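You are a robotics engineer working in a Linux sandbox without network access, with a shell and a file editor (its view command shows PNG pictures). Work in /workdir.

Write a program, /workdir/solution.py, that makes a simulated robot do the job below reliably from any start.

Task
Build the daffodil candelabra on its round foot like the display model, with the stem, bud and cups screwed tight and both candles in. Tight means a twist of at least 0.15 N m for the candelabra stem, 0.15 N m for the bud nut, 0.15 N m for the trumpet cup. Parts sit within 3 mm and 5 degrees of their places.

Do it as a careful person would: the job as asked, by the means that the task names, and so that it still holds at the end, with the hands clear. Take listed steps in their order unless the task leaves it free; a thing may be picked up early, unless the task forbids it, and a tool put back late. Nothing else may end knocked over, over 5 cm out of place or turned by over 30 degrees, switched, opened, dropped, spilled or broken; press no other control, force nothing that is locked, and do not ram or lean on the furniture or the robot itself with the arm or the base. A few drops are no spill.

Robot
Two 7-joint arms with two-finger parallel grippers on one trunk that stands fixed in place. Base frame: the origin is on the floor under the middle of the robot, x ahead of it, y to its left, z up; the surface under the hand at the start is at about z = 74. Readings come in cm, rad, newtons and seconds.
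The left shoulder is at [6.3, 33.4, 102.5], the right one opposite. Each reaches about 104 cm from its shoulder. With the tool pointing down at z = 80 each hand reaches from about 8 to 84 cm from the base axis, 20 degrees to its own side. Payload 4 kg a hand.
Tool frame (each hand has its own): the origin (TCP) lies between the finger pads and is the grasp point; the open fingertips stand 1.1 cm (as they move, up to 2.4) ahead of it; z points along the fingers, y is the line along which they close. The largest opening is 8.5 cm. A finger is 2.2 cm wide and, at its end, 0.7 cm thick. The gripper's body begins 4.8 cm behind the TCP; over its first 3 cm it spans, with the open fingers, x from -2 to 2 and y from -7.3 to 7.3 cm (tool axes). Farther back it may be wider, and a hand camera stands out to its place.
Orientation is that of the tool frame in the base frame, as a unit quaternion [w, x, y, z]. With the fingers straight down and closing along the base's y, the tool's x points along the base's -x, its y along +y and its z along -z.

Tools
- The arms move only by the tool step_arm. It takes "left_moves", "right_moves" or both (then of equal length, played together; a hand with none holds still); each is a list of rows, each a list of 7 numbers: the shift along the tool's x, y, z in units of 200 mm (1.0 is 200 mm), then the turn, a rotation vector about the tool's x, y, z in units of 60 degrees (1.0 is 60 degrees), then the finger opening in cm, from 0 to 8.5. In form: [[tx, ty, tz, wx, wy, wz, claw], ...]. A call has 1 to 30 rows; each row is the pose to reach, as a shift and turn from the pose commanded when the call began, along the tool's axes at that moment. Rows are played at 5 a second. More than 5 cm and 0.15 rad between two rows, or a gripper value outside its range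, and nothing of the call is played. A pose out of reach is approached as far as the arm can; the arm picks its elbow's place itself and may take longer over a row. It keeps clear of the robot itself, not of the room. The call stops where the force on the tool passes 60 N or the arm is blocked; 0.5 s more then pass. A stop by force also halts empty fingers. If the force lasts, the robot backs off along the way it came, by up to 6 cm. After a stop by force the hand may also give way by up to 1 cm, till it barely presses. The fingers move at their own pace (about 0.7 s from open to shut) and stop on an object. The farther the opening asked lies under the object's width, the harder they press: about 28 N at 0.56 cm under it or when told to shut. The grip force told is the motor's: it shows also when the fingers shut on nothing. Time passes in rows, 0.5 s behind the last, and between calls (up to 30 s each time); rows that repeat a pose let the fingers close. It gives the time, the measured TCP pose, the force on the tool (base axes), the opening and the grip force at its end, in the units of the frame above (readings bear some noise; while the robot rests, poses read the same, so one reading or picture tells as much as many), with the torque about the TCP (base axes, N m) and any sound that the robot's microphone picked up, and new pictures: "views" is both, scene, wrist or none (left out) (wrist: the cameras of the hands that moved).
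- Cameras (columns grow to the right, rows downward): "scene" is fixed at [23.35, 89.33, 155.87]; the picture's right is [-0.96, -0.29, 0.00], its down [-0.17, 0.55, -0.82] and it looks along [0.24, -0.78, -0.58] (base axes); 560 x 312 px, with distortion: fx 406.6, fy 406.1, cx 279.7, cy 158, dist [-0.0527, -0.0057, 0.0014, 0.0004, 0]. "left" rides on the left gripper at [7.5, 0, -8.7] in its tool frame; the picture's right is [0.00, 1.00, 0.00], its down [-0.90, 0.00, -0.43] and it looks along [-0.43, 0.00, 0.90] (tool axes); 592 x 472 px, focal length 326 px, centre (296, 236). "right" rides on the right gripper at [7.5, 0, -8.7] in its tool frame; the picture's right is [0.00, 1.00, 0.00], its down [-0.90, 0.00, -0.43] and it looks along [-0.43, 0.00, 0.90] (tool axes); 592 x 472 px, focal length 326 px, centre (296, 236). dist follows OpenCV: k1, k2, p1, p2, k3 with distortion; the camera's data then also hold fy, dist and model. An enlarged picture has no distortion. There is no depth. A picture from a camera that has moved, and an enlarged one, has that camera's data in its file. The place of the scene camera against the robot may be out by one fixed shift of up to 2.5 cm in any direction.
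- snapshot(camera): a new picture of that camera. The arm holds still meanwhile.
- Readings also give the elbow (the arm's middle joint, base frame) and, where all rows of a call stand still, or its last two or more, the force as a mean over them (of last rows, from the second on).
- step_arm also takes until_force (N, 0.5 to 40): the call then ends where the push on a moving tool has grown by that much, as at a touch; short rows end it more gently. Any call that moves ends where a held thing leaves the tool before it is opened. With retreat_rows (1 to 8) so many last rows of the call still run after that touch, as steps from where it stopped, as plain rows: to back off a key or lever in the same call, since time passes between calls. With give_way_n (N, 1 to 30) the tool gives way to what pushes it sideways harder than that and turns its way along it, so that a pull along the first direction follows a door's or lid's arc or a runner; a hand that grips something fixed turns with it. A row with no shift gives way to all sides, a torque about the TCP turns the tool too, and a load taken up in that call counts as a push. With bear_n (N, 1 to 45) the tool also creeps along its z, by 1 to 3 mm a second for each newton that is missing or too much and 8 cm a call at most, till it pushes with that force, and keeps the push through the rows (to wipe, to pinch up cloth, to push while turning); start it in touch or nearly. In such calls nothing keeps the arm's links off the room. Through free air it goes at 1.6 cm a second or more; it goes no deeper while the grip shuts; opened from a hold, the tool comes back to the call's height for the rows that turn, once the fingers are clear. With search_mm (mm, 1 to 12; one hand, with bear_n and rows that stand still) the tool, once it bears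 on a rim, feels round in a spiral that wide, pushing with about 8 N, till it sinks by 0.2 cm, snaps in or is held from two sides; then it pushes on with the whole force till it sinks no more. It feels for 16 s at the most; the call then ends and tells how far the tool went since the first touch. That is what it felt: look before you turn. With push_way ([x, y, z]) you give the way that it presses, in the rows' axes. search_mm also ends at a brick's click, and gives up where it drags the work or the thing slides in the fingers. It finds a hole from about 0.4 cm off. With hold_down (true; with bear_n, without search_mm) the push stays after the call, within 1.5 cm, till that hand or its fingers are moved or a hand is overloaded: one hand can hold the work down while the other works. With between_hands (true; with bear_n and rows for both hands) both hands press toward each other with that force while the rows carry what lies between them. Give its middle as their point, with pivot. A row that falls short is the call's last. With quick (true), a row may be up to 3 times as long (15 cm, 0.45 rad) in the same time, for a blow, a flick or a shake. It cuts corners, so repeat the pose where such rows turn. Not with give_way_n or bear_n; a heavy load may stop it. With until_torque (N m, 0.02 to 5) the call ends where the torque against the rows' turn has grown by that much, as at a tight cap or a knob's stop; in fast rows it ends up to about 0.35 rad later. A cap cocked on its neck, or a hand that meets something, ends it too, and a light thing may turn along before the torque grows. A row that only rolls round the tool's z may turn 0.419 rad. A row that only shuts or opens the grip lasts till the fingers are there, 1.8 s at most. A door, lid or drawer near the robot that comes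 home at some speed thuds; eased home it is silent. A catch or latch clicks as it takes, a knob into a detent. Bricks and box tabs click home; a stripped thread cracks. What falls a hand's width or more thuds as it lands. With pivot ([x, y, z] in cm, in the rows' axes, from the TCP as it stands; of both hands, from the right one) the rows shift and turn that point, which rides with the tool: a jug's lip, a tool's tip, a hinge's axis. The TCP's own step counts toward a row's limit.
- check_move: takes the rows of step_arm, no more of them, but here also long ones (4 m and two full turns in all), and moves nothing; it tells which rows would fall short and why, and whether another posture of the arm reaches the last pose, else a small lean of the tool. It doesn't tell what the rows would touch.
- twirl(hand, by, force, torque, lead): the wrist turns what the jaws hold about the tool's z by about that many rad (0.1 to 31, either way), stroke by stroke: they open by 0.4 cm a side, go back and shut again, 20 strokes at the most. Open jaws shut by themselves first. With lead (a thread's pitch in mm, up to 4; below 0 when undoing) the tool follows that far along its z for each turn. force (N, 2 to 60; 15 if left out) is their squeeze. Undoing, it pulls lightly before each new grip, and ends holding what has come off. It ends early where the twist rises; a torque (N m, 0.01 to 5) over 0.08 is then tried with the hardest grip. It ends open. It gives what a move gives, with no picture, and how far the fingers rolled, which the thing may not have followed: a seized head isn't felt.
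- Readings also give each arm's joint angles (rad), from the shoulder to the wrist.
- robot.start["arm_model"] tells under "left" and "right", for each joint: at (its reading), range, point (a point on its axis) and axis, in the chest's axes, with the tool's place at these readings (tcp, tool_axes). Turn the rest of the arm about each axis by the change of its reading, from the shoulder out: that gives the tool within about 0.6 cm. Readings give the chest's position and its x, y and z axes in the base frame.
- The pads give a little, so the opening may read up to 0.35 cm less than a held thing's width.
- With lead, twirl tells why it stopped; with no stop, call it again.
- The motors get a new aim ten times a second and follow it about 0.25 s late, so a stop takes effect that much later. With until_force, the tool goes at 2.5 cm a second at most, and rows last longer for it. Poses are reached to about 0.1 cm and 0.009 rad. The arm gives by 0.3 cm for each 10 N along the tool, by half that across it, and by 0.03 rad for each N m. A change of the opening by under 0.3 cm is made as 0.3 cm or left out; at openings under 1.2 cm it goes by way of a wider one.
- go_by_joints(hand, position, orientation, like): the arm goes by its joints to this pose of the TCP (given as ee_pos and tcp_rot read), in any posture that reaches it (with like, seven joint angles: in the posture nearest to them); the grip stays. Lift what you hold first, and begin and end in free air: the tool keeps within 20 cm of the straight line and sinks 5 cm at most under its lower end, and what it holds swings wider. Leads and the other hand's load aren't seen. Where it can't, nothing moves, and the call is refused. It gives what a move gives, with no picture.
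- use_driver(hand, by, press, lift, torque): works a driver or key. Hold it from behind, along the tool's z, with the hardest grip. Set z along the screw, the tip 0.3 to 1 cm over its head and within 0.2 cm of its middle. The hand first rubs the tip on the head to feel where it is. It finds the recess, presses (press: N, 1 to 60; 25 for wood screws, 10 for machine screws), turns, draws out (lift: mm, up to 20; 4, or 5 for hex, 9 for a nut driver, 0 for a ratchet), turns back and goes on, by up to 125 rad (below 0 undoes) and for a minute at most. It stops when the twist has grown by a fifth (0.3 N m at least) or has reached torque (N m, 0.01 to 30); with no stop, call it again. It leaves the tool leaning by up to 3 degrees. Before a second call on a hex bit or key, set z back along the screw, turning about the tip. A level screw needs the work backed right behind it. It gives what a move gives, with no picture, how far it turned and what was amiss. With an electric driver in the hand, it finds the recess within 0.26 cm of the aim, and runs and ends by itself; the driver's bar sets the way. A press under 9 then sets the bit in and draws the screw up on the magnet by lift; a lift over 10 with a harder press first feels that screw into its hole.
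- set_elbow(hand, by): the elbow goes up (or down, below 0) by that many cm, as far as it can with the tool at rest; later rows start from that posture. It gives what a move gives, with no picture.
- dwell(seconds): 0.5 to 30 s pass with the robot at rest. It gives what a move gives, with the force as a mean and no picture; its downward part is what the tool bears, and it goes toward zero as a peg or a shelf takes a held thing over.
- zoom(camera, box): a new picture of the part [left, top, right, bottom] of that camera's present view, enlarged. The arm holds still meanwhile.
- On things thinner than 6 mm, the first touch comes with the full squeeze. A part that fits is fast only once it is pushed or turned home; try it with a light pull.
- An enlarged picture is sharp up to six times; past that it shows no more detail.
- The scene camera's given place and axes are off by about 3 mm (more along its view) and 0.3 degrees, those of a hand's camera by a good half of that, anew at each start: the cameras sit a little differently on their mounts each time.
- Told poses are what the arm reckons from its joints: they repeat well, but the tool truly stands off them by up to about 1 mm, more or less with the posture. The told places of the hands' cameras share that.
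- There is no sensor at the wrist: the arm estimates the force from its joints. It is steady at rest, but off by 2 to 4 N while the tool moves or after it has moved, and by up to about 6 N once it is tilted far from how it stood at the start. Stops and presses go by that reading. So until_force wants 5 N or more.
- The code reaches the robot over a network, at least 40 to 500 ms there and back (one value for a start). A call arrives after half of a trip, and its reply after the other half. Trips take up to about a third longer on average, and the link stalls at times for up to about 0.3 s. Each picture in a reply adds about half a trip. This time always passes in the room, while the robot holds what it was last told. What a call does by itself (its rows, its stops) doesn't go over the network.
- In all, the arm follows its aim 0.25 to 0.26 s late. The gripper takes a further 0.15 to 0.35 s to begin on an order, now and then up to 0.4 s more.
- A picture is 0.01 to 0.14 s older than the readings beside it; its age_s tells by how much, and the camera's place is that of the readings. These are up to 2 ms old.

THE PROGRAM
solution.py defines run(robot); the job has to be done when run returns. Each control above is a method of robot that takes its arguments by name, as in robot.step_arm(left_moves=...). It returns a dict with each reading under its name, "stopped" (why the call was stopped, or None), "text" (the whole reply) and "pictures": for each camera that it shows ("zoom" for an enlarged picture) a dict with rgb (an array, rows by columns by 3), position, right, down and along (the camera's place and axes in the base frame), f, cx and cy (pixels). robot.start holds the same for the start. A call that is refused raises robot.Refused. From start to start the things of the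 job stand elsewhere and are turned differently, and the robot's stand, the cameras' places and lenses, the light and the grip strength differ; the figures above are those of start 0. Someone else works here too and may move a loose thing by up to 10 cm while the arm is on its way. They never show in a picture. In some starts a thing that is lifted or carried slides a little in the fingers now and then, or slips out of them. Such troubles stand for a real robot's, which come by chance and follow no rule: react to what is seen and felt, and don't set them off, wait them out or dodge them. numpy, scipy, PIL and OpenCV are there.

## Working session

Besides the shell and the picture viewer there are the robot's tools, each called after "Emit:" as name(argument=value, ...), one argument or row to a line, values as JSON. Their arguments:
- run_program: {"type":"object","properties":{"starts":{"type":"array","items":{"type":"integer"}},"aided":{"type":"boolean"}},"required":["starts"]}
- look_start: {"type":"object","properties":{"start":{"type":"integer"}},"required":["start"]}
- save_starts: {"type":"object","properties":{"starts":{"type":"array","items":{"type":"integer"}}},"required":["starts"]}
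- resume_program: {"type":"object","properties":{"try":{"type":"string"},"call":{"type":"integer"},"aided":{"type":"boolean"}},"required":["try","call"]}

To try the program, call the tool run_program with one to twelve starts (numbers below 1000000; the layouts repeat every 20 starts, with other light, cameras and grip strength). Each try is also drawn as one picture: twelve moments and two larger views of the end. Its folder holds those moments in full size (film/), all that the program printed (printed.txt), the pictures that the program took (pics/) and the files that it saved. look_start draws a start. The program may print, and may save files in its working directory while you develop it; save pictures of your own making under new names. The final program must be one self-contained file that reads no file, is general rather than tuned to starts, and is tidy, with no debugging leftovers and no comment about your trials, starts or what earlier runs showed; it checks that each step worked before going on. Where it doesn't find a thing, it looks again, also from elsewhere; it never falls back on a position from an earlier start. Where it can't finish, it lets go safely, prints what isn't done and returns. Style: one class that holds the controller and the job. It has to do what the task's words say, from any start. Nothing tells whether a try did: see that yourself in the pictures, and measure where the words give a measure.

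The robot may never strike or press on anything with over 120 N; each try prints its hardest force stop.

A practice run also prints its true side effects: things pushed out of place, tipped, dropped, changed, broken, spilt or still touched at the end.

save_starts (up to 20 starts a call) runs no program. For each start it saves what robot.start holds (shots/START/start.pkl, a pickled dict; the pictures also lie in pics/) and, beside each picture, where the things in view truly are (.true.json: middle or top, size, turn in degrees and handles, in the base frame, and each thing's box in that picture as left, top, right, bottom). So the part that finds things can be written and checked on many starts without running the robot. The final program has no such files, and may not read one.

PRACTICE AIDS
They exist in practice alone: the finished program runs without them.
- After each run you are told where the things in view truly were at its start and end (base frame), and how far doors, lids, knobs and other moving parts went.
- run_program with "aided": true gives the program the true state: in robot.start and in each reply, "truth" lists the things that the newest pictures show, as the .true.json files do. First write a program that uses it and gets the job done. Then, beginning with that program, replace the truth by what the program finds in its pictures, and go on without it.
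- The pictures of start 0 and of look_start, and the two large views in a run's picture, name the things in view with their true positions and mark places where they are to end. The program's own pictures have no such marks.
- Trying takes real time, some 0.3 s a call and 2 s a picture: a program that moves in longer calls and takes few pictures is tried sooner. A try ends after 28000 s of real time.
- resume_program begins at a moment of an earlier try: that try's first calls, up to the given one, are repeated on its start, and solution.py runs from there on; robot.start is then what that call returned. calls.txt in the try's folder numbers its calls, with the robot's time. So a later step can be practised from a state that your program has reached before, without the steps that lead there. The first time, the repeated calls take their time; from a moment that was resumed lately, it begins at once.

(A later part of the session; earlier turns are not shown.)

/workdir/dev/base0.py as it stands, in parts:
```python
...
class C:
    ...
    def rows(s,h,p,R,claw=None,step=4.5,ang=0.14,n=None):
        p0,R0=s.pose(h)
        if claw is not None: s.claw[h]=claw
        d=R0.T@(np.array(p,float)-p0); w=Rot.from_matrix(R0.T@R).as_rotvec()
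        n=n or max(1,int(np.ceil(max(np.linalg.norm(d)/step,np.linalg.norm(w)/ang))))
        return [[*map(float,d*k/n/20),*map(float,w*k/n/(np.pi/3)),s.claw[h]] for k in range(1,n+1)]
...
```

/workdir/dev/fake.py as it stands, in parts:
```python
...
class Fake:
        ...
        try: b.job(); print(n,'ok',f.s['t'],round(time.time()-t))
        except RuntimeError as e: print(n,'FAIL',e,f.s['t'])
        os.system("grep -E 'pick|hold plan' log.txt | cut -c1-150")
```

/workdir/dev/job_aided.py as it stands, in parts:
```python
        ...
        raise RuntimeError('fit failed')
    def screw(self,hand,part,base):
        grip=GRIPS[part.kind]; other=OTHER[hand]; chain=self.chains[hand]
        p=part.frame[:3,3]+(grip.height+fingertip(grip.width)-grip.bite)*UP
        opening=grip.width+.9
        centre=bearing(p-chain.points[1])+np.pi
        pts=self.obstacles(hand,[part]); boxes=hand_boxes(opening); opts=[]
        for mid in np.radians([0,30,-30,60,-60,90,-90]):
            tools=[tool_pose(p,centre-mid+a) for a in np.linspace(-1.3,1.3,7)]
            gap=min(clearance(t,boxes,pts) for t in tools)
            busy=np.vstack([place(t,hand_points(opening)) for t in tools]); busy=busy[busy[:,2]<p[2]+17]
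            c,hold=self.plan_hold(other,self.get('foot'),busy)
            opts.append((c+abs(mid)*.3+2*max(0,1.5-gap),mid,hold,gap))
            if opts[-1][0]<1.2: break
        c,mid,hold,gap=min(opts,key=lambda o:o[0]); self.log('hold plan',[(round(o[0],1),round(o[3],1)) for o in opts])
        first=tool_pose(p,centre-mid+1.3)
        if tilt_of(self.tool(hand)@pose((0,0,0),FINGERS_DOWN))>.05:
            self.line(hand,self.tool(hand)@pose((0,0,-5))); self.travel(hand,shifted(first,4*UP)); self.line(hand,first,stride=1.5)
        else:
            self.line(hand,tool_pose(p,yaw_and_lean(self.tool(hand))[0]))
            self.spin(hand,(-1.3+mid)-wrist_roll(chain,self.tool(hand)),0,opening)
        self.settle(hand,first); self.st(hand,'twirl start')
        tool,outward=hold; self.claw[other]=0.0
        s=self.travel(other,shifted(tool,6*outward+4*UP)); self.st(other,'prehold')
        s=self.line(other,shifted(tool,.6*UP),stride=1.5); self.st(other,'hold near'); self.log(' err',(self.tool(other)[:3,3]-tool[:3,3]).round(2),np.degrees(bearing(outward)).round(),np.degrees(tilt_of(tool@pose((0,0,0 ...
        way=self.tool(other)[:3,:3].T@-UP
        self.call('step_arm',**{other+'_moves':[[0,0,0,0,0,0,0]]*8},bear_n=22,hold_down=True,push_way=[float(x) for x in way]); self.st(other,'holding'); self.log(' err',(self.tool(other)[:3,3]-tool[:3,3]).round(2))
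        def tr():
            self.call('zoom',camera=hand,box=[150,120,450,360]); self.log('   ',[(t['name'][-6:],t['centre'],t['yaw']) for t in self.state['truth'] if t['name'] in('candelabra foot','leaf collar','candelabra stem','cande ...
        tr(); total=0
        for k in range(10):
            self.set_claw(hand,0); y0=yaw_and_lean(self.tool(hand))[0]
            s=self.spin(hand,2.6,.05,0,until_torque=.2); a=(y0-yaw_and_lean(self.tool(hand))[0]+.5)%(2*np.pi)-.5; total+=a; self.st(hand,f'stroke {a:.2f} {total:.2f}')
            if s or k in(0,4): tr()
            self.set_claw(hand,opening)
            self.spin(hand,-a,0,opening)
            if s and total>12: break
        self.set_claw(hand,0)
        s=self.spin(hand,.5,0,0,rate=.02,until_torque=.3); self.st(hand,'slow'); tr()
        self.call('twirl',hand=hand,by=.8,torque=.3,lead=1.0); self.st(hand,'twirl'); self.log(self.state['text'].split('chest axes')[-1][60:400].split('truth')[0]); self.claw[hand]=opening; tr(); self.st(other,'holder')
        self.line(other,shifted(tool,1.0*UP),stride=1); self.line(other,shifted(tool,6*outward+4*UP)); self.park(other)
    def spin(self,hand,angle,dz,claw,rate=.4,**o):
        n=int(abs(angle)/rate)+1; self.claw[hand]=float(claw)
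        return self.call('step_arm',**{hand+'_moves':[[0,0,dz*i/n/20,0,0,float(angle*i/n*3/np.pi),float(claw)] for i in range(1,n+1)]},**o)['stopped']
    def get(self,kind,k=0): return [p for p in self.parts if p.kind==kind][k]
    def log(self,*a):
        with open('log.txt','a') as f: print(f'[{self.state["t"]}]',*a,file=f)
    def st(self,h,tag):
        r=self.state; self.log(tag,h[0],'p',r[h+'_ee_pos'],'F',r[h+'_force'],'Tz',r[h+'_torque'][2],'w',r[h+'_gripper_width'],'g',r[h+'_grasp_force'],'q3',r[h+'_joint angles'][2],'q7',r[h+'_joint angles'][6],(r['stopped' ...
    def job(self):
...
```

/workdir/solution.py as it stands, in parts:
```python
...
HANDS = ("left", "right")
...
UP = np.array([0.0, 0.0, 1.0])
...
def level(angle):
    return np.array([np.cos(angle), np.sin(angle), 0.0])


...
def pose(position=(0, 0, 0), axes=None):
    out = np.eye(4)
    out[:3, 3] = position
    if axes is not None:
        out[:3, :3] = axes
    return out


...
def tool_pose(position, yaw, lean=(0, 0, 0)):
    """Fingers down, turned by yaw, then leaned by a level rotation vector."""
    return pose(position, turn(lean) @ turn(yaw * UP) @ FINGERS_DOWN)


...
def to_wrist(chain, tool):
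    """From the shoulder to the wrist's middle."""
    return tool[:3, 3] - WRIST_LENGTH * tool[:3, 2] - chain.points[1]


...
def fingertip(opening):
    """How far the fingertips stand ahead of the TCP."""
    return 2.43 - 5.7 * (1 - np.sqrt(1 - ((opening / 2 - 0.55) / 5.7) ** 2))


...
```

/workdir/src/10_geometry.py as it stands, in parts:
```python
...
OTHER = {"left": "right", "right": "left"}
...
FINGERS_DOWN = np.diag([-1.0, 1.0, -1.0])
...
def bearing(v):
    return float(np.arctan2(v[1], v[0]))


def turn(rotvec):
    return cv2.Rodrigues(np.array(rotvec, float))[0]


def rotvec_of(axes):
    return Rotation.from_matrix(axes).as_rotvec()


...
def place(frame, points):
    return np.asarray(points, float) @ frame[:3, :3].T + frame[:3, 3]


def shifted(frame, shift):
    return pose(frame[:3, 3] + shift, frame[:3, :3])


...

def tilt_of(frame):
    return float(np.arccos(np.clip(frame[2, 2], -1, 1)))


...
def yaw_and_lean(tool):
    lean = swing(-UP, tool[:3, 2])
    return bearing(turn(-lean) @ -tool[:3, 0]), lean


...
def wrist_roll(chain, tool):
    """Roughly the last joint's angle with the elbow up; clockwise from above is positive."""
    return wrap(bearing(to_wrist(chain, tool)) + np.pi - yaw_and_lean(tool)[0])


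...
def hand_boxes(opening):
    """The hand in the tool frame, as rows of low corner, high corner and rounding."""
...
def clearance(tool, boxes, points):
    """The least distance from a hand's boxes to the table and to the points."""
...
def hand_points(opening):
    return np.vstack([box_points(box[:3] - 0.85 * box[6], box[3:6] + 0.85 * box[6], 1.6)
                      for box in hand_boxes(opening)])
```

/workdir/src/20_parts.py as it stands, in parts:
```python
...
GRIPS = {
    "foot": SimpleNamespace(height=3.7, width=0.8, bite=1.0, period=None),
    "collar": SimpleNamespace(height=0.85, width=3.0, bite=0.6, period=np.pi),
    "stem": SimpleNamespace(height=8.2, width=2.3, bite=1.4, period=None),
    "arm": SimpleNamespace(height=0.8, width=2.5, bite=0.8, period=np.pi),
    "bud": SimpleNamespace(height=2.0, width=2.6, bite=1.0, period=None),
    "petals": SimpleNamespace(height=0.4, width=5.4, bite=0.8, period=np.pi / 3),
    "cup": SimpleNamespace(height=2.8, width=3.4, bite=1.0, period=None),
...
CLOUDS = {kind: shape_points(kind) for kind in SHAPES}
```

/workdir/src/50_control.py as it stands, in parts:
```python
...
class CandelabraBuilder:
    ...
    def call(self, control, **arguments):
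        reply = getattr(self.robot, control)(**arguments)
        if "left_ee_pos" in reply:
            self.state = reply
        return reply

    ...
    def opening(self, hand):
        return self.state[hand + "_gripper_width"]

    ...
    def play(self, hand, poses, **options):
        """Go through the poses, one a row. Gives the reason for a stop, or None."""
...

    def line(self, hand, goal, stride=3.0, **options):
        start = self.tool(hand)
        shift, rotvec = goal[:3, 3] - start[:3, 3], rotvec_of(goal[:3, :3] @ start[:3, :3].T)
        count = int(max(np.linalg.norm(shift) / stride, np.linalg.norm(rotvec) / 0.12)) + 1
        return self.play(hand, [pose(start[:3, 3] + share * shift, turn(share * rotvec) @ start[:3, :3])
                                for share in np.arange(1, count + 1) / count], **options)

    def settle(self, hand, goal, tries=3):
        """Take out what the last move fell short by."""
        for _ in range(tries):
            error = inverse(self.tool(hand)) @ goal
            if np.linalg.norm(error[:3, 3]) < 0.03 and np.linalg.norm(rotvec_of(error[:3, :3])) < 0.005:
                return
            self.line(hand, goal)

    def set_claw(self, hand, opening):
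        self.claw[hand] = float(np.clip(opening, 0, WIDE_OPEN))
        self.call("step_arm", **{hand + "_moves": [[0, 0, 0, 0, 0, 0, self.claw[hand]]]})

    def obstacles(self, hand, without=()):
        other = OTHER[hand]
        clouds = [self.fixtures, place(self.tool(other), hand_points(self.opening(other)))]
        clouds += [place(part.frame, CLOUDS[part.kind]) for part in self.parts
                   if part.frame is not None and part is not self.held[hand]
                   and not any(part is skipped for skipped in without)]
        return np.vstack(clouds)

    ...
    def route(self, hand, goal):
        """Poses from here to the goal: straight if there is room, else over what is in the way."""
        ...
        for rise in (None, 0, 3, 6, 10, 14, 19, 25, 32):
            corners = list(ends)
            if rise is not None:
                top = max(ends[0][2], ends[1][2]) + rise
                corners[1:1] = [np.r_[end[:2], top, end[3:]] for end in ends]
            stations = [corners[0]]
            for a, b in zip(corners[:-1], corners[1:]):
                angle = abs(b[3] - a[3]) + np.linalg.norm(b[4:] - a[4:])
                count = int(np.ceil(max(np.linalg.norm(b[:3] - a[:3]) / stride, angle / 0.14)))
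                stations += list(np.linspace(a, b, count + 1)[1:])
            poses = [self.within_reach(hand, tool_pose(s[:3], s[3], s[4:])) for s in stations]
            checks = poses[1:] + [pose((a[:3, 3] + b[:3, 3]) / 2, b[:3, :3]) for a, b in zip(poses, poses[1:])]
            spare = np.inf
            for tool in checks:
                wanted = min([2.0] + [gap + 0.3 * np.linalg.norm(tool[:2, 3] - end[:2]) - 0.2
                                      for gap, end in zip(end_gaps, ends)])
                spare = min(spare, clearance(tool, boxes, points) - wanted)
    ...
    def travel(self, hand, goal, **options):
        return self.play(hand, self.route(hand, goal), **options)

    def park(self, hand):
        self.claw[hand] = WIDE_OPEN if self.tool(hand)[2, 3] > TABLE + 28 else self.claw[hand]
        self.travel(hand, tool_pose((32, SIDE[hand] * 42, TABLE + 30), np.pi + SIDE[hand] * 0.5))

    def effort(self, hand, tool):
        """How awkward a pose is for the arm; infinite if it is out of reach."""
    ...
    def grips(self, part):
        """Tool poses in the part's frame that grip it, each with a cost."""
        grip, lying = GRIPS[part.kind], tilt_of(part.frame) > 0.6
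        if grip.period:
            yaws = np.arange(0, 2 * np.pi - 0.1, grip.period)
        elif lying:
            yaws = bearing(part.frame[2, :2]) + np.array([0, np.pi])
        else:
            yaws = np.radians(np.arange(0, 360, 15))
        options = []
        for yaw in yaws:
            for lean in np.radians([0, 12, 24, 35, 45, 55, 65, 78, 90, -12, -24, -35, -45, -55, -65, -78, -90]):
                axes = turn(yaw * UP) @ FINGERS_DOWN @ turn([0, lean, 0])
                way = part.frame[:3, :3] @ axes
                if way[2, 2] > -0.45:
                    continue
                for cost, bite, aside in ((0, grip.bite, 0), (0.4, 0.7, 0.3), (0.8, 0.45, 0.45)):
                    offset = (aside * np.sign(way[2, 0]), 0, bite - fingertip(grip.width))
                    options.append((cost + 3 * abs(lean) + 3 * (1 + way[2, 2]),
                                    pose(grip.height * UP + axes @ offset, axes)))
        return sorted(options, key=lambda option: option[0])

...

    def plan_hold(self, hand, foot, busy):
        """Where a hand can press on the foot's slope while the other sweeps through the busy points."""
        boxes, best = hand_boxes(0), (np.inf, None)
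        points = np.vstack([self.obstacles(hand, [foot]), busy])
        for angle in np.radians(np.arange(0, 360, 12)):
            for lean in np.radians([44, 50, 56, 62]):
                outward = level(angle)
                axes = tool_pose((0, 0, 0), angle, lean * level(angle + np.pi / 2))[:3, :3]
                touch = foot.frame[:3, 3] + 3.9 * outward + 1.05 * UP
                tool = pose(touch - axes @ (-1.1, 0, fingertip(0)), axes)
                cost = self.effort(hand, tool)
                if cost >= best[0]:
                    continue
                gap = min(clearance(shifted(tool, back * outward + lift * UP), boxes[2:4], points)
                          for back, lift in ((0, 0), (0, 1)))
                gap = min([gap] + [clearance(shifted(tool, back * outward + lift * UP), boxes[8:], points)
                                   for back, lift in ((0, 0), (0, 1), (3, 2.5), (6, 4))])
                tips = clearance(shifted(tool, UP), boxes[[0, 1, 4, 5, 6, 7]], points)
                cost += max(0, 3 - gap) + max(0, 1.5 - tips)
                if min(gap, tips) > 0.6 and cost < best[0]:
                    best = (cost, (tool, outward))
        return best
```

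```bash
cd /workdir; cat > dev/dbg1.py <<'E'
import sys,os; sys.path.insert(0,'/workdir'); sys.path.insert(0,'/workdir/dev')
import numpy as np, solution as S, fake
np.set_printoptions(precision=2,suppress=True)
os.makedirs('/tmp/fk',exist_ok=True); os.chdir('/tmp/fk')
f=fake.Fake(int(sys.argv[1])); b=S.CandelabraBuilder(f); f.b=b
try: b.job()
except RuntimeError as e: print(e)
part=b.get('collar'); print(part.frame); print(b.tool('left')[:3,3],b.tool('right')[:3,3])
own=S.place(part.frame,S.CLOUDS['collar'])
for cost,grip in b.grips(part)[:12]:
    tool=part.frame@grip
    for hand in S.HANDS:
        pts=b.obstacles(hand,[part]); boxes=S.hand_boxes(4.8)
        print(round(cost,2),hand,tool[:3,3],b.effort(hand,tool),S.clearance(tool,boxes,pts),S.clearance(tool,S.hand_boxes(3),pts),S.clearance(tool,boxes[[2,3,6,7,8,9,11,13]],own))
E
python3 dev/dbg1.py 3
```

```text
no grasp for collar
[[ 0.28  0.96  0.   32.1 ]
 [-0.96  0.28  0.   11.8 ]
 [ 0.    0.    1.   74.  ]
 [ 0.    0.    0.    1.  ]]
[38.53  4.34 82.89] [ 32. -42. 104.]
0.0 left [32.1 11.8 76.6] 1.170004088540749 -0.31481519807396285 -0.1326590433367043 2.873431432413803
0.0 right [32.1 11.8 76.6] 0.1213645093743263 -1.1197293908800634 -1.1197293908800634 2.873431432413803
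0.0 left [32.1 11.8 76.6] 0.09211840351244922 -0.31481519807396285 -0.1326590433367043 2.8734314324138004
0.0 right [32.1 11.8 76.6] 0.8484188150579217 -1.3761724716803947 -1.3761724716803947 2.8734314324138004
0.4 left [32.1 11.8 76.5] 1.1700036524983806 -0.31481519807396285 -0.1326590433367043 2.7786397237546785
0.4 right [32.1 11.8 76.5] 0.12136453144674886 -1.1197293908800634 -1.1197293908800634 2.7786397237546785
0.4 left [32.1 11.8 76.5] 0.09211844288882139 -0.31481519807396285 -0.1326590433367043 2.7786397237546763
0.4 right [32.1 11.8 76.5] 0.8484185700068838 -1.2761724716804004 -1.2761724716804004 2.7786397237546763
0.69 left [32.2  11.45 76.56] 1.5871977267345199 -0.15551631006546174 -0.04152545110666361 2.2255907317197967
0.69 right [32.2  11.45 76.56] 0.18131303314027808 -4.563489120200752 -4.563489120200752 2.2255907317197967
0.69 left [32.   12.15 76.56] inf -0.31481519807396285 -0.26814919409802274 2.2255907317197887
0.69 right [32.   12.15 76.56] 0.09328752253101076 -0.31481519807396285 -0.26814919409802274 2.2255907317197887
0.69 left [32.   12.15 76.56] inf -0.31481519807396285 -0.26814919409802274 2.225590731719783
0.69 right [32.   12.15 76.56] 1.157326663107487 -1.2686091447290728 -1.2686091447290728 2.225590731719783
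0.69 left [32.2  11.45 76.56] 0.054212795180487695 -0.15551631006547595 -0.04152545110666361 2.2255907317197887
0.69 right [32.2  11.45 76.56] 0.28989729375894546 -4.563489120200752 -4.563489120200752 2.2255907317197887
0.8 left [32.1  11.8  76.75] 1.1700047704528633 -0.17115258821904078 -0.1326590433367043 3.0162497277775198
0.8 right [32.1  11.8  76.75] 0.12136447632110053 -1.1197293908800634 -1.1197293908800634 3.0162497277775198
0.8 left [32.1  11.8  76.75] 0.09211834195502346 -0.17115258821904078 -0.1326590433367043 3.016249727777517
0.8 right [32.1  11.8  76.75] 0.8484191820078013 -1.5261724716804004 -1.5261724716804004 3.016249727777517
1.09 left [32.11 11.75 76.53] 1.586051998487696 -0.25551631006547026 -0.3312056062235085 2.3256076353443076
1.09 right [32.11 11.75 76.53] 0.1800614884554629 -4.5668281209448764 -4.5668281209448764 2.3256076353443076
1.09 left [32.09 11.85 76.53] inf -0.19163810908015622 -0.0010326731678702572 2.3256076353443054
1.09 right [32.09 11.85 76.53] 0.09356813705760421 -0.19163810908015622 -0.0010326731678702572 2.3256076353443054
```

```bash
cd /workdir; cat >> dev/dbg1.py <<'E'
import cv2
im=np.full((1100,800,3),255,np.uint8)
def px(p): return (int((p[0]-10)*10),int((55-p[1])*10))
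for p in b.fixtures: cv2.circle(im,px(p),1,(0,0,0),-1)
for q in b.parts:
    for p in S.place(q.frame,S.CLOUDS[q.kind]): cv2.circle(im,px(p),1,(0,0,255),-1)
cv2.imwrite('/workdir/view/obst.png',im)
for t in f.start['truth']: print(t['name'],t['centre'],t['size'],t['yaw'])
E
python3 dev/dbg1.py 3 | tail -22
```

```text
0.8 left [32.1  11.8  76.75] 0.09211834195502346 -0.17115258821904078 -0.1326590433367043 3.016249727777517
0.8 right [32.1  11.8  76.75] 0.8484191820078013 -1.5261724716804004 -1.5261724716804004 3.016249727777517
1.09 left [32.11 11.75 76.53] 1.586051998487696 -0.25551631006547026 -0.3312056062235085 2.3256076353443076
1.09 right [32.11 11.75 76.53] 0.1800614884554629 -4.5668281209448764 -4.5668281209448764 2.3256076353443076
1.09 left [32.09 11.85 76.53] inf -0.19163810908015622 -0.0010326731678702572 2.3256076353443054
1.09 right [32.09 11.85 76.53] 0.09356813705760421 -0.19163810908015622 -0.0010326731678702572 2.3256076353443054
candelabra foot [45.0, 2.3, 76.3] [11.1, 11.1, 4.7] -6.0
leaf collar [32.1, 11.8, 76.1] [11.3, 3.0, 4.2] -74.0
candelabra arm [46.8, 25.3, 78.6] [18.2, 2.5, 5.1] -88.0
petal ring [35.2, -14.4, 77.0] [6.2, 5.5, 0.8] -89.0
lilac candle [54.7, -17.8, 79.8] [2.1, 2.1, 10.0] -85.0
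petal ring [35.3, -23.9, 77.0] [6.2, 5.5, 0.8] -89.0
lilac candle [55.3, -24.4, 79.8] [2.1, 2.1, 10.0] -85.0
candelabra stem [37.1, 32.5, 80.8] [2.5, 2.5, 10.8] -88.0
bud nut [54.9, -35.1, 75.2] [2.6, 2.6, 4.2] 55.0
trumpet cup [54.4, -9.8, 75.9] [3.4, 3.2, 3.8] 166.0
trumpet cup [27.8, -28.4, 75.9] [3.4, 3.2, 3.8] -60.0
parts board [39.8, -21.4, 75.5] [23.0, 17.0, 3.0] -89.0
candle block [55.0, -21.1, 75.3] [12.0, 5.5, 2.6] -85.0
finished display model [70.7, -5.5, 92.1] [22.2, 11.1, 26.2] -110.0
parts board [42.3, 25.2, 76.4] [23.0, 17.0, 4.9] -88.0
display riser [70.7, -5.5, 76.5] [26.0, 13.0, 5.0] -110.0
```

View /workdir/view/obst.png

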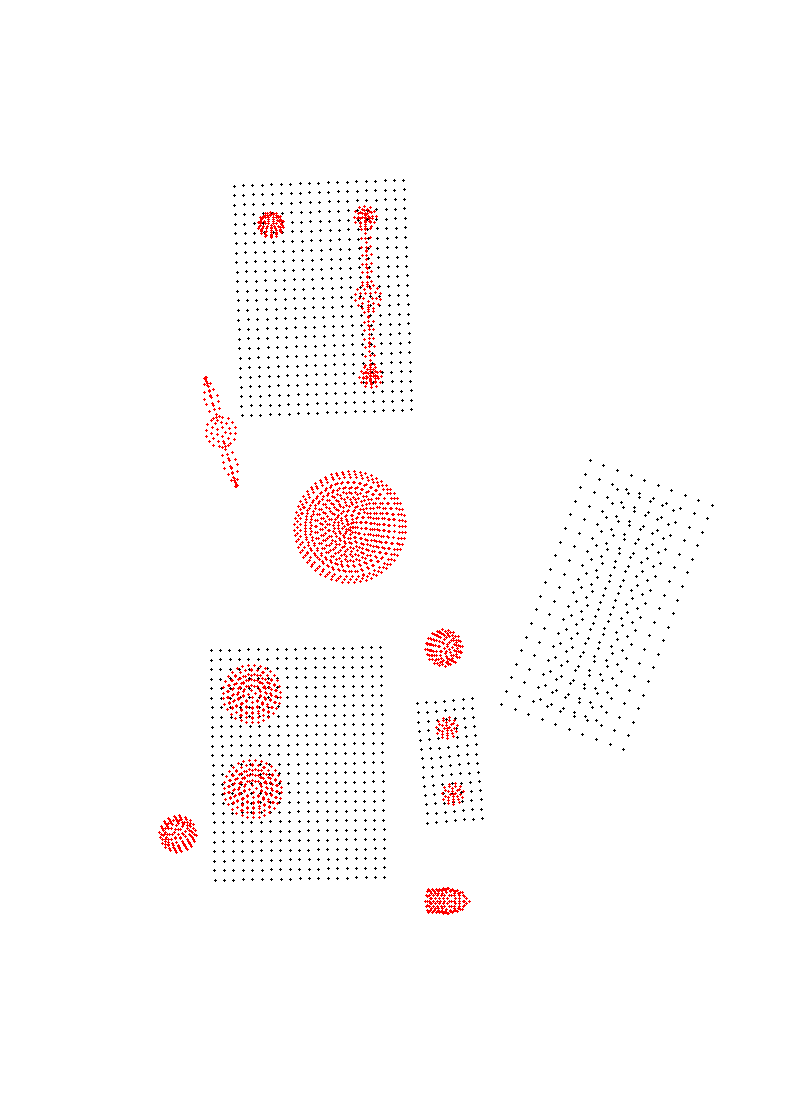

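```bash
cd /workdir; python3 - <<'E'
import re
s=open('src/50_control.py').read()
old=s[s.index("        if grip.period:\n            yaws"):s.index("        options = []\n        for yaw in yaws:")]
new='''        if grip.period:
            skews = np.radians(grip.skews)
            yaws = [(yaw + skew, abs(skew)) for yaw in np.arange(0, 2 * np.pi - 0.1, grip.period) for skew in skews]
        elif lying:
            yaws = [(bearing(part.frame[2, :2]) + half, 0) for half in (0, np.pi)]
        else:
            yaws = [(yaw, 0) for yaw in np.radians(np.arange(0, 360, 15))]
'''
s=s.replace(old,new).replace("        for yaw in yaws:\n            for lean in np.radians([0, 12","        for yaw, skew in yaws:\n            for lean in np.radians([0, 12")
s=s.replace("options.append((cost + 3 * abs(lean)","options.append((cost + 2 * skew + 3 * abs(lean)")
open('src/50_control.py','w').write(s)
s=open('src/20_parts.py').read()
s=s.replace("bite=0.6, period=np.pi)","bite=0.6, period=np.pi, skews=(0, 15, -15, 30, -30, 42, -42))").replace("bite=0.8, period=np.pi)","bite=0.8, period=np.pi, skews=(0, 15, -15))").replace("period=np.pi / 3)","period=np.pi / 3, skews=(0,))")
open('src/20_parts.py','w').write(s)
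E
cat > build_aided.sh <<'E'
cat src/10_geometry.py src/20_parts.py src/50_control.py dev/job_aided.py > solution.py
E
sh build_aided.sh; time python3 dev/fake.py 3
```

```text
Traceback (most recent call last):
  File "/workdir/dev/fake.py", line 43, in <module>
    try: b.job(); print(n,'ok',f.s['t'],round(time.time()-t))
         ~~~~~^^
  File "/workdir/solution.py", line 753, in job
    self.fit(stem,foot,(0,0,3.8),.9,.38)
    ~~~~~~~~^^^^^^^^^^^^^^^^^^^^^^^^^^^^
  File "/workdir/solution.py", line 670, in fit
    if part.kind in('stem','bud','cup'): self.screw(hand,part,base); part.frame=seat
                                         ~~~~~~~~~~^^^^^^^^^^^^^^^^
  File "/workdir/solution.py", line 697, in screw
    tool,outward=hold; self.claw[other]=0.0
    ^^^^^^^^^^^^
TypeError: cannot unpack non-iterable NoneType object

real	0m21.769s
user	0m19.439s
sys	0m2.066s
```

```bash
cd /workdir; cat /tmp/fk/log.txt | cut -c1-200; cat > dev/dbg2.py <<'E'
import sys,os; sys.path.insert(0,'/workdir'); sys.path.insert(0,'/workdir/dev')
import numpy as np, solution as S, fake
from solution import *
np.set_printoptions(precision=2,suppress=True)
f=fake.Fake(int(sys.argv[1])); b=S.CandelabraBuilder(f)
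foot=np.array([45,2.3,74])
for hand in HANDS:
  for angle in np.radians(np.arange(0,360,30)):
    out=[]
    for lean in np.radians([44,56,62]):
        outward=level(angle)
        axes = tool_pose((0, 0, 0), angle, lean * level(angle + np.pi / 2))[:3, :3]
        touch = foot + 3.9 * outward + 1.05 * UP
        tool = pose(touch - axes @ (-1.1, 0, fingertip(0)), axes)
        out.append((round(b.effort(hand,tool),1),round(np.linalg.norm(to_wrist(b.chains[hand],tool)))))
    print(hand,round(np.degrees(angle)),out,axes[:,2],axes[:,0])
E
python3 dev/dbg2.py 3
```

```text
[3.1] survey r p [np.float64(47.0), np.float64(-38.0), np.float64(113.0)] F [0.0, 0.0, 0.0] Tz 0.0 w 8.5 g 0.1 q3 0.0 q7 1.69 
[6.2] survey l p [np.float64(47.0), np.float64(12.0), np.float64(113.0)] F [0.0, 0.0, 0.0] Tz 0.0 w 8.5 g 0.1 q3 0.0 q7 1.1 
[8.5] survey l p [np.float64(47.0), np.float64(42.0), np.float64(113.0)] F [0.0, 0.0, 0.0] Tz 0.0 w 8.5 g 0.1 q3 0.0 q7 1.79 
[10.8] survey r p [np.float64(47.0), np.float64(-8.0), np.float64(113.0)] F [0.0, 0.0, 0.0] Tz 0.0 w 8.5 g 0.1 q3 0.0 q7 1.03 
[19.1] located foot None
[21.9] located collar None
[21.9] pick collar left 91.0 0.0
[24.7] at grip l p [np.float64(32.1), np.float64(11.8), np.float64(76.6)] F [0.0, 0.0, 0.0] Tz 0.0 w 4.0 g 0.1 q3 0.0 q7 0.88 
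[25.6] gripped l p [np.float64(32.1), np.float64(11.8), np.float64(76.6)] F [0.0, 0.0, 0.0] Tz 0.0 w 3.0 g 0.1 q3 0.0 q7 0.88 
[27.3] lifted l p [np.float64(32.1), np.float64(11.8), np.float64(80.1)] F [0.0, 0.0, 0.0] Tz 0.0 w 3.0 g 0.1 q3 0.0 q7 0.88 
[31.7] located foot None
[34.3] hover l p [np.float64(45.0), np.float64(2.3), np.float64(81.5)] F [0.0, 0.0, 0.0] Tz 0.0 w 3.0 g 0.1 q3 0.0 q7 -0.4 
[34.3] settled l p [np.float64(45.0), np.float64(2.3), np.float64(81.5)] F [0.0, 0.0, 0.0] Tz 0.0 w 3.0 g 0.1 q3 0.0 q7 -0.4 
[34.3]   err [0. 0. 0.]
[39.8] in l p [np.float64(45.0), np.float64(2.3), np.float64(78.7)] F [0.0, 0.0, 0.0] Tz 0.0 w 3.0 g 0.1 q3 0.0 q7 -0.4 
[39.8]   height over seat -0.1
[40.7] released None
[44.4] located collar None
[48.0] located stem None
[48.0] pick stem left -178.0 0.0
[51.2] at grip l p [np.float64(37.1), np.float64(32.5), np.float64(84.6)] F [0.0, 0.0, 0.0] Tz 0.0 w 4.1 g 0.1 q3 0.0 q7 -0.05 
[52.1] gripped l p [np.float64(37.1), np.float64(32.5), np.float64(84.6)] F [0.0, 0.0, 0.0] Tz 0.0 w 2.3 g 0.1 q3 0.0 q7 -0.05 
[53.8] lifted l p [np.float64(37.1), np.float64(32.5), np.float64(88.1)] F [0.0, 0.0, 0.0] Tz 0.0 w 2.3 g 0.1 q3 0.0 q7 -0.05 
[60.0] located foot None
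[63.2] hover l p [np.float64(45.0), np.float64(2.3), np.float64(88.1)] F [0.0, 0.0, 0.0] Tz 0.0 w 2.3 g 0.1 q3 0.0 q7 -0.04 
[63.2] settled l p [np.float64(45.0), np.float64(2.3), np.float64(88.1)] F [0.0, 0.0, 0.0] Tz 0.0 w 2.3 g 0.1 q3 0.0 q7 -0.04 
[63.2]   err [ 0.  0. -0.]
[65.5] in l p [np.float64(45.0), np.float64(2.3), np.float64(87.23)] F [0.0, 0.0, 0.0] Tz 0.0 w 2.3 g 0.1 q3 0.0 q7 -0.04 
[65.5]   height over seat 0.28
[66.4] released None
[66.4] hold plan [(np.float64(inf), np.float64(4.9)), (np.float64(inf), np.float64(4.9)), (np.float64(inf), np.float64(4.9)), (np.float64(inf), np.float64(4.9)), (np.float64(inf), np.float64(4.9)), (n
[68.8] twirl start l p [np.float64(45.0), np.float64(2.3), np.float64(87.33)] F [0.0, 0.0, 0.0] Tz 0.0 w 3.1999999999999997 g 0.1 q3 0.0 q7 -1.29 
left 0 [(inf, 72), (inf, 77), (inf, 79)] [-0.88  0.   -0.47] [-0.47 -0.    0.88]
left 30 [(np.float64(1.2), 64), (np.float64(1.7), 68), (inf, 70)] [-0.76 -0.44 -0.47] [-0.41 -0.23  0.88]
left 60 [(np.float64(1.1), 53), (np.float64(1.3), 55), (np.float64(1.4), 56)] [-0.44 -0.76 -0.47] [-0.23 -0.41  0.88]
left 90 [(np.float64(1.6), 39), (inf, 40), (inf, 40)] [-0.   -0.88 -0.47] [ 0.   -0.47  0.88]
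left 120 [(inf, 27), (inf, 25), (inf, 25)] [ 0.44 -0.76 -0.47] [ 0.23 -0.41  0.88]
left 150 [(inf, 24), (inf, 21), (inf, 21)] [ 0.76 -0.44 -0.47] [ 0.41 -0.23  0.88]
left 180 [(inf, 34), (inf, 33), (inf, 34)] [ 0.88 -0.   -0.47] [ 0.47 -0.    0.88]
left 210 [(np.float64(1.3), 47), (np.float64(1.5), 49), (np.float64(1.6), 50)] [ 0.76  0.44 -0.47] [0.41 0.23 0.88]
left 240 [(np.float64(1.1), 60), (np.float64(1.2), 63), (np.float64(1.3), 65)] [ 0.44  0.76 -0.47] [0.23 0.41 0.88]
left 270 [(np.float64(2.0), 69), (inf, 74), (inf, 76)] [ 0.    0.88 -0.47] [0.   0.47 0.88]
left 300 [(inf, 75), (inf, 80), (inf, 82)] [-0.44  0.76 -0.47] [-0.23  0.41  0.88]
left 330 [(inf, 76), (inf, 81), (inf, 83)] [-0.76  0.44 -0.47] [-0.41  0.23  0.88]
right 0 [(inf, 75), (inf, 79), (inf, 81)] [-0.88  0.   -0.47] [-0.47 -0.    0.88]
right 30 [(inf, 79), (inf, 84), (inf, 86)] [-0.76 -0.44 -0.47] [-0.41 -0.23  0.88]
right 60 [(inf, 79), (inf, 84), (inf, 86)] [-0.44 -0.76 -0.47] [-0.23 -0.41  0.88]
right 90 [(inf, 73), (inf, 78), (inf, 80)] [-0.   -0.88 -0.47] [ 0.   -0.47  0.88]
right 120 [(np.float64(1.0), 64), (np.float64(1.5), 67), (np.float64(1.6), 69)] [ 0.44 -0.76 -0.47] [ 0.23 -0.41  0.88]
right 150 [(np.float64(1.1), 52), (np.float64(1.3), 53), (np.float64(1.4), 54)] [ 0.76 -0.44 -0.47] [ 0.41 -0.23  0.88]
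right 180 [(np.float64(1.7), 38), (inf, 37), (inf, 38)] [ 0.88 -0.   -0.47] [ 0.47 -0.    0.88]
right 210 [(inf, 28), (inf, 25), (inf, 25)] [ 0.76  0.44 -0.47] [0.41 0.23 0.88]
right 240 [(inf, 29), (inf, 27), (inf, 26)] [ 0.44  0.76 -0.47] [0.23 0.41 0.88]
right 270 [(np.float64(1.5), 41), (inf, 40), (inf, 41)] [ 0.    0.88 -0.47] [0.   0.47 0.88]
right 300 [(np.float64(1.1), 54), (np.float64(1.2), 56), (np.float64(1.3), 57)] [-0.44  0.76 -0.47] [-0.23  0.41  0.88]
right 330 [(np.float64(1.3), 66), (np.float64(1.7), 70), (inf, 71)] [-0.76  0.44 -0.47] [-0.41  0.23  0.88]
```

```bash
cd /workdir; python3 - <<'E'
s=open('src/50_control.py').read()
s=s[:s.index("    def plan_hold")]
s+='''    def holds(self, hand, foot):
        """Poses in which a hand can press its shut fingertips on the foot's slope, cheapest first."""
        boxes, options = hand_boxes(0), []
        points = self.obstacles(hand, [foot], other_hand=False)
        for angle in np.radians(np.arange(0, 360, 10)):
            for lean in np.radians([38, 44, 50, 56, 62]):
                outward = level(angle)
                axes = tool_pose((0, 0, 0), angle, lean * level(angle + np.pi / 2))[:3, :3]
                touch = foot.frame[:3, 3] + 4.3 * outward + 0.9 * UP
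                tool = pose(touch - axes @ (-1.1, 0, fingertip(0)), axes)
                cost = max(self.effort(hand, tool), self.effort(hand, shifted(tool, 4 * outward + 4 * UP)))
                if cost == np.inf:
                    continue
                gap = min(clearance(shifted(tool, back * outward + lift * UP), boxes[2 if lift < 1 else 0:][
                    [k for k in range(12 if lift < 1 else 14) if lift >= 1 or k not in (2, 3)]], points)
                          for back, lift in ((0, 0), (0, 1), (2, 2.5), (4, 4)))
                if gap > 0.6:
                    options.append((cost + 1.5 * max(0, 2 - gap), tool, outward))
        return sorted(options, key=lambda option: option[0])

    def plan_screwing(self, hand, part, foot):
        """How one hand turns a part while the other holds the foot down: cost and plan."""
        grip, chain = GRIPS[part.kind], self.chains[hand]
        point = part.frame[:3, 3] + (grip.height + fingertip(grip.width) - grip.bite) * UP
        boxes = hand_boxes(grip.width + 0.9)
        points = self.obstacles(hand, [part], other_hand=False)
        rolls = np.radians(np.arange(-140, 141, 10))
        tools = [tool_pose(point, bearing(point - chain.points[1]) + np.pi - roll) for roll in rolls]
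        free = [self.effort(hand, tool) < np.inf and clearance(tool, boxes, points) > 0.4 for tool in tools]
        best = (np.inf, None)
        for cost, hold, outward in self.holds(OTHER[hand], foot):
            if cost + 0.8 >= best[0]:
                break
            holder = place(hold, hand_points(0))
            holder = holder[holder[:, 2] > point[2] - 5]
            holder = np.vstack([holder, holder + UP])
            run = 0
            for k, tool in enumerate(tools):
                run = run + 1 if free[k] and clearance(tool, boxes, holder) > 1.6 else 0
                if run > 4:
                    first = k + 1 - min(run, 16)
                    sweep = rolls[k] - rolls[first]
                    total = cost + 2 / sweep + 0.1 * abs(rolls[k] + rolls[first])
                    if total < best[0]:
                        best = (total, SimpleNamespace(start=tools[first], roll=rolls[first], sweep=sweep,
                                                       hold=hold, outward=outward))
        return best
'''
s=s.replace('''    def obstacles(self, hand, without=()):
        other = OTHER[hand]
        clouds = [self.fixtures, place(self.tool(other), hand_points(self.opening(other)))]
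''','''    def obstacles(self, hand, without=(), other_hand=True):
        clouds = [self.fixtures]
        if other_hand:
            clouds.append(place(self.tool(OTHER[hand]), hand_points(self.opening(OTHER[hand]))))
''')
open('src/50_control.py','w').write(s)
s=open('dev/job_aided.py').read()
a=s.index("    def screw("); b=s.index("        way=self.tool(other)[:3,:3].T@-UP\n        self.call('step_arm',**{other")
s=s[:a]+'''    def screw(self,hand,part,base):
        grip=GRIPS[part.kind]; opening=grip.width+.9
        plans={h:self.plan_screwing(h,part,self.get('foot')) for h in HANDS}
        turner=min(HANDS,key=lambda h:plans[h][0]+(h!=hand)*.8); plan=plans[turner][1]
        self.log('hold plan',turner,{h:(round(float(c),1),p and (round(np.degrees(p.sweep)),round(np.degrees(bearing(p.outward))),round(np.degrees(tilt_of(p.hold@pose((0,0,0),FINGERS_DOWN)))))) for h,(c,p) in plans.items()})
        if plan is None: raise RuntimeError('no hold')
        first=plan.start; p=first[:3,3]; chain=self.chains[turner]
        if turner!=hand or tilt_of(self.tool(hand)@pose((0,0,0),FINGERS_DOWN))>.05:
            self.line(hand,self.tool(hand)@pose((0,0,-5)))
            if turner!=hand: self.park(hand)
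            hand=turner; self.claw[hand]=grip.width+1.6; self.travel(hand,shifted(first,4*UP)); self.line(hand,first,stride=1.5)
        else:
            self.line(hand,tool_pose(p,yaw_and_lean(self.tool(hand))[0]))
            self.spin(hand,plan.roll-wrist_roll(chain,self.tool(hand)),0,opening)
        other=OTHER[hand]
        self.settle(hand,first); self.st(hand,'twirl start')
        tool,outward=plan.hold,plan.outward; self.claw[other]=0.0
        s=self.travel(other,shifted(tool,4*outward+4*UP)); self.st(other,'prehold')
        s=self.line(other,shifted(tool,.6*UP),stride=1.5); self.st(other,'hold near'); self.log(' err',(self.tool(other)[:3,3]-tool[:3,3]).round(2))
'''+s[b:]
s=s.replace("for k in range(10):\n            self.set_claw(hand,0); y0","for k in range(int(24/plan.sweep)+1):\n            self.set_claw(hand,0); y0").replace("s=self.spin(hand,2.6,.05,0,until_torque=.2)","s=self.spin(hand,plan.sweep,.02*plan.sweep,0,until_torque=.2)")
s=s.replace("self.line(other,shifted(tool,6*outward+4*UP)); self.park(other)","self.line(other,shifted(tool,4*outward+4*UP)); self.park(other); return hand")
s=s.replace("self.screw(hand,part,base); part.frame=seat","hand=self.screw(hand,part,base); part.frame=seat")
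open('dev/job_aided.py','w').write(s)
E
sh build_aided.sh; time python3 dev/fake.py 3
```

```text
Traceback (most recent call last):
  File "/workdir/dev/fake.py", line 43, in <module>
    try: b.job(); print(n,'ok',f.s['t'],round(time.time()-t))
         ~~~~~^^
  File "/workdir/solution.py", line 773, in job
    self.fit(stem,foot,(0,0,3.8),.9,.38)
    ~~~~~~~~^^^^^^^^^^^^^^^^^^^^^^^^^^^^
  File "/workdir/solution.py", line 695, in fit
    if part.kind in('stem','bud','cup'): hand=self.screw(hand,part,base); part.frame=seat
                                              ~~~~~~~~~~^^^^^^^^^^^^^^^^
  File "/workdir/solution.py", line 735, in screw
    self.line(other,shifted(tool,1.0*UP),stride=1); self.line(other,shifted(tool,4*outward+4*UP)); self.park(other); return hand
                                                                                                   ~~~~~~~~~^^^^^^^
  File "/workdir/solution.py", line 412, in park
    self.travel(hand, tool_pose((32, SIDE[hand] * 42, TABLE + 30), np.pi + SIDE[hand] * 0.5))
    ~~~~~~~~~~~^^^^^^^^^^^^^^^^^^^^^^^^^^^^^^^^^^^^^^^^^^^^^^^^^^^^^^^^^^^^^^^^^^^^^^^^^^^^^^
  File "/workdir/solution.py", line 408, in travel
    return self.play(hand, self.route(hand, goal), **options)
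           ~~~~~~~~~^^^^^^^^^^^^^^^^^^^^^^^^^^^^^^^^^^^^^^^^^
  File "/workdir/solution.py", line 322, in play
    stopped = self.call("step_arm", **{hand + "_moves": rows}, **options)["stopped"]
              ~~~~~~~~~^^^^^^^^^^^^^^^^^^^^^^^^^^^^^^^^^^^^^^^^^^^^^^^^^^
  File "/workdir/solution.py", line 296, in call
    reply = getattr(self.robot, control)(**arguments)
  File "/workdir/dev/fake.py", line 21, in step_arm
    assert np.linalg.norm(D[:3,3])<=5 and (np.linalg.norm(w)<=.15 or (np.linalg.norm(w[:2])<1e-6 and abs(w[2])<.419)),(D[:3,3],w)
           ^^^^^^^^^^^^^^^^^^^^^^^^^^^^^^^^^^^^^^^^^^^^^^^^^^^^^^^^^^^^^^^^^^^^^^^^^^^^^^^^^^^^^^^^^^^^^^^^^^^^^^^^^^
AssertionError: (array([ 4.26116232,  2.56805514, -0.69394768]), array([0., 0., 0.]))

real	0m17.563s
user	0m15.455s
sys	0m1.442s
```

```bash
cd /workdir; python3 - <<'E'
s=open('src/50_control.py').read()
old=s[s.index("    def line(self"):s.index("    def settle(")]
new='''    def line(self, hand, goal, stride=3.0, **options):
        return self.play(hand, between(self.tool(hand), goal, stride), **options)

'''
s=s.replace(old,new)
s=s.replace('''        return self.play(hand, self.route(hand, goal), **options)
''','''        poses = [self.tool(hand)] + self.route(hand, goal)
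        return self.play(hand, [step for a, b in zip(poses, poses[1:]) for step in between(a, b, 4.8)], **options)
''').replace("angle / 0.14)))","angle / 0.135)))")
open('src/50_control.py','w').write(s)
s=open('src/10_geometry.py').read()
s=s.replace('''def tilt_of(frame):''','''def between(start, goal, stride):
    """Poses on the straight way to a goal, near enough to each other to be rows."""
    shift, rotvec = goal[:3, 3] - start[:3, 3], rotvec_of(goal[:3, :3] @ start[:3, :3].T)
    count = int(max(np.linalg.norm(shift) / stride, np.linalg.norm(rotvec) / 0.14)) + 1
    return [pose(start[:3, 3] + share * shift, turn(share * rotvec) @ start[:3, :3])
            for share in np.arange(1, count + 1) / count]


def tilt_of(frame):''')
open('src/10_geometry.py','w').write(s)
E
sed -i "s#os.makedirs('/tmp/fk',exist_ok=True); os.chdir('/tmp/fk')#D='/tmp/fk'+sys.argv[1]; os.makedirs(D,exist_ok=True); os.chdir(D)#; s/except RuntimeError as e: print(n,'FAIL',e,f.s\['t'\])/except Exception as e: print(n,'FAIL',repr(e),f.s['t'])/; s/os.system(\"grep/sys.stdout.flush(); os.system(\"grep/" dev/fake.py
sh build_aided.sh; export OMP_NUM_THREADS=1 OPENBLAS_NUM_THREADS=1; (time python3 dev/fake.py 3 0 1 2 4 5 6 7 8 9 > /tmp/fa.txt) & python3 dev/fake.py 10 11 12 13 14 15 16 17 18 19 > /tmp/fb.txt; wait; grep -v '^\[' /tmp/fa.txt /tmp/fb.txt; head -20 /tmp/fa.txt
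```

```text
/tmp/fa.txt:3 ok 677.6 54
/tmp/fa.txt:0 FAIL RuntimeError('no grasp for bud') 195.7
/tmp/fa.txt:1 ok 649.3 55
/tmp/fa.txt:2 ok 664.9 56
/tmp/fa.txt:4 ok 780.2 103
/tmp/fa.txt:5 FAIL RuntimeError('no grasp for collar') 18.9
/tmp/fa.txt:6 FAIL RuntimeError('no grasp for bud') 196.3
/tmp/fa.txt:7 ok 660.8 62
/tmp/fa.txt:8 ok 654.7 66
/tmp/fa.txt:9 ok 666.7 42
/tmp/fb.txt:10 FAIL RuntimeError('no grasp for bud') 189.1
/tmp/fb.txt:11 ok 668.0 40
/tmp/fb.txt:12 FAIL RuntimeError('no grasp for bud') 186.2
/tmp/fb.txt:13 ok 665.8 76
/tmp/fb.txt:14 ok 670.0 79
/tmp/fb.txt:15 FAIL RuntimeError('no grasp for bud') 192.2
/tmp/fb.txt:16 FAIL RuntimeError('no hold') 383.1
/tmp/fb.txt:17 FAIL RuntimeError('no grasp for bud') 193.6
/tmp/fb.txt:18 ok 681.7 33
/tmp/fb.txt:19 ok 673.4 44
3 ok 677.6 54
[22.1] pick collar left 91.0 0.0
[48.2] pick stem left -178.0 0.0
[66.6] hold plan left {'left': (3.7, (80, 130, 56)), 'right': (3.7, (150, -140, 62))}
[192.3] pick arm left 92.0 0.0
[221.1] pick bud right -180.0 28.0
[242.5] hold plan right {'left': (3.0, (150, 130, 56)), 'right': (2.7, (150, 60, 56))}
[340.9] pick petals right -149.0 0.0
[365.8] pick petals right -149.0 0.0
[389.7] pick cup right -149.0 0.0
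[406.1] hold plan right {'left': (3.0, (150, 130, 56)), 'right': (2.7, (150, -120, 56))}
[498.2] pick cup right -165.0 12.0
[514.0] hold plan right {'left': (3.0, (150, -60, 44)), 'right': (2.7, (150, -120, 56))}
[618.0] pick candle right -145.0 0.0
[648.1] pick candle right -175.0 0.0
0 FAIL RuntimeError('no grasp for bud') 195.7
[29.8] pick collar left -170.0 0.0
[54.9] pick stem left 165.0 0.0
[72.1] hold plan left {'left': (2.6, (150, 120, 62)), 'right': (3.2, (150, -130, 62))}
[173.4] pick arm left 105.0 0.0
real	8m2.474s
user	7m40.592s
sys	0m16.516s
```

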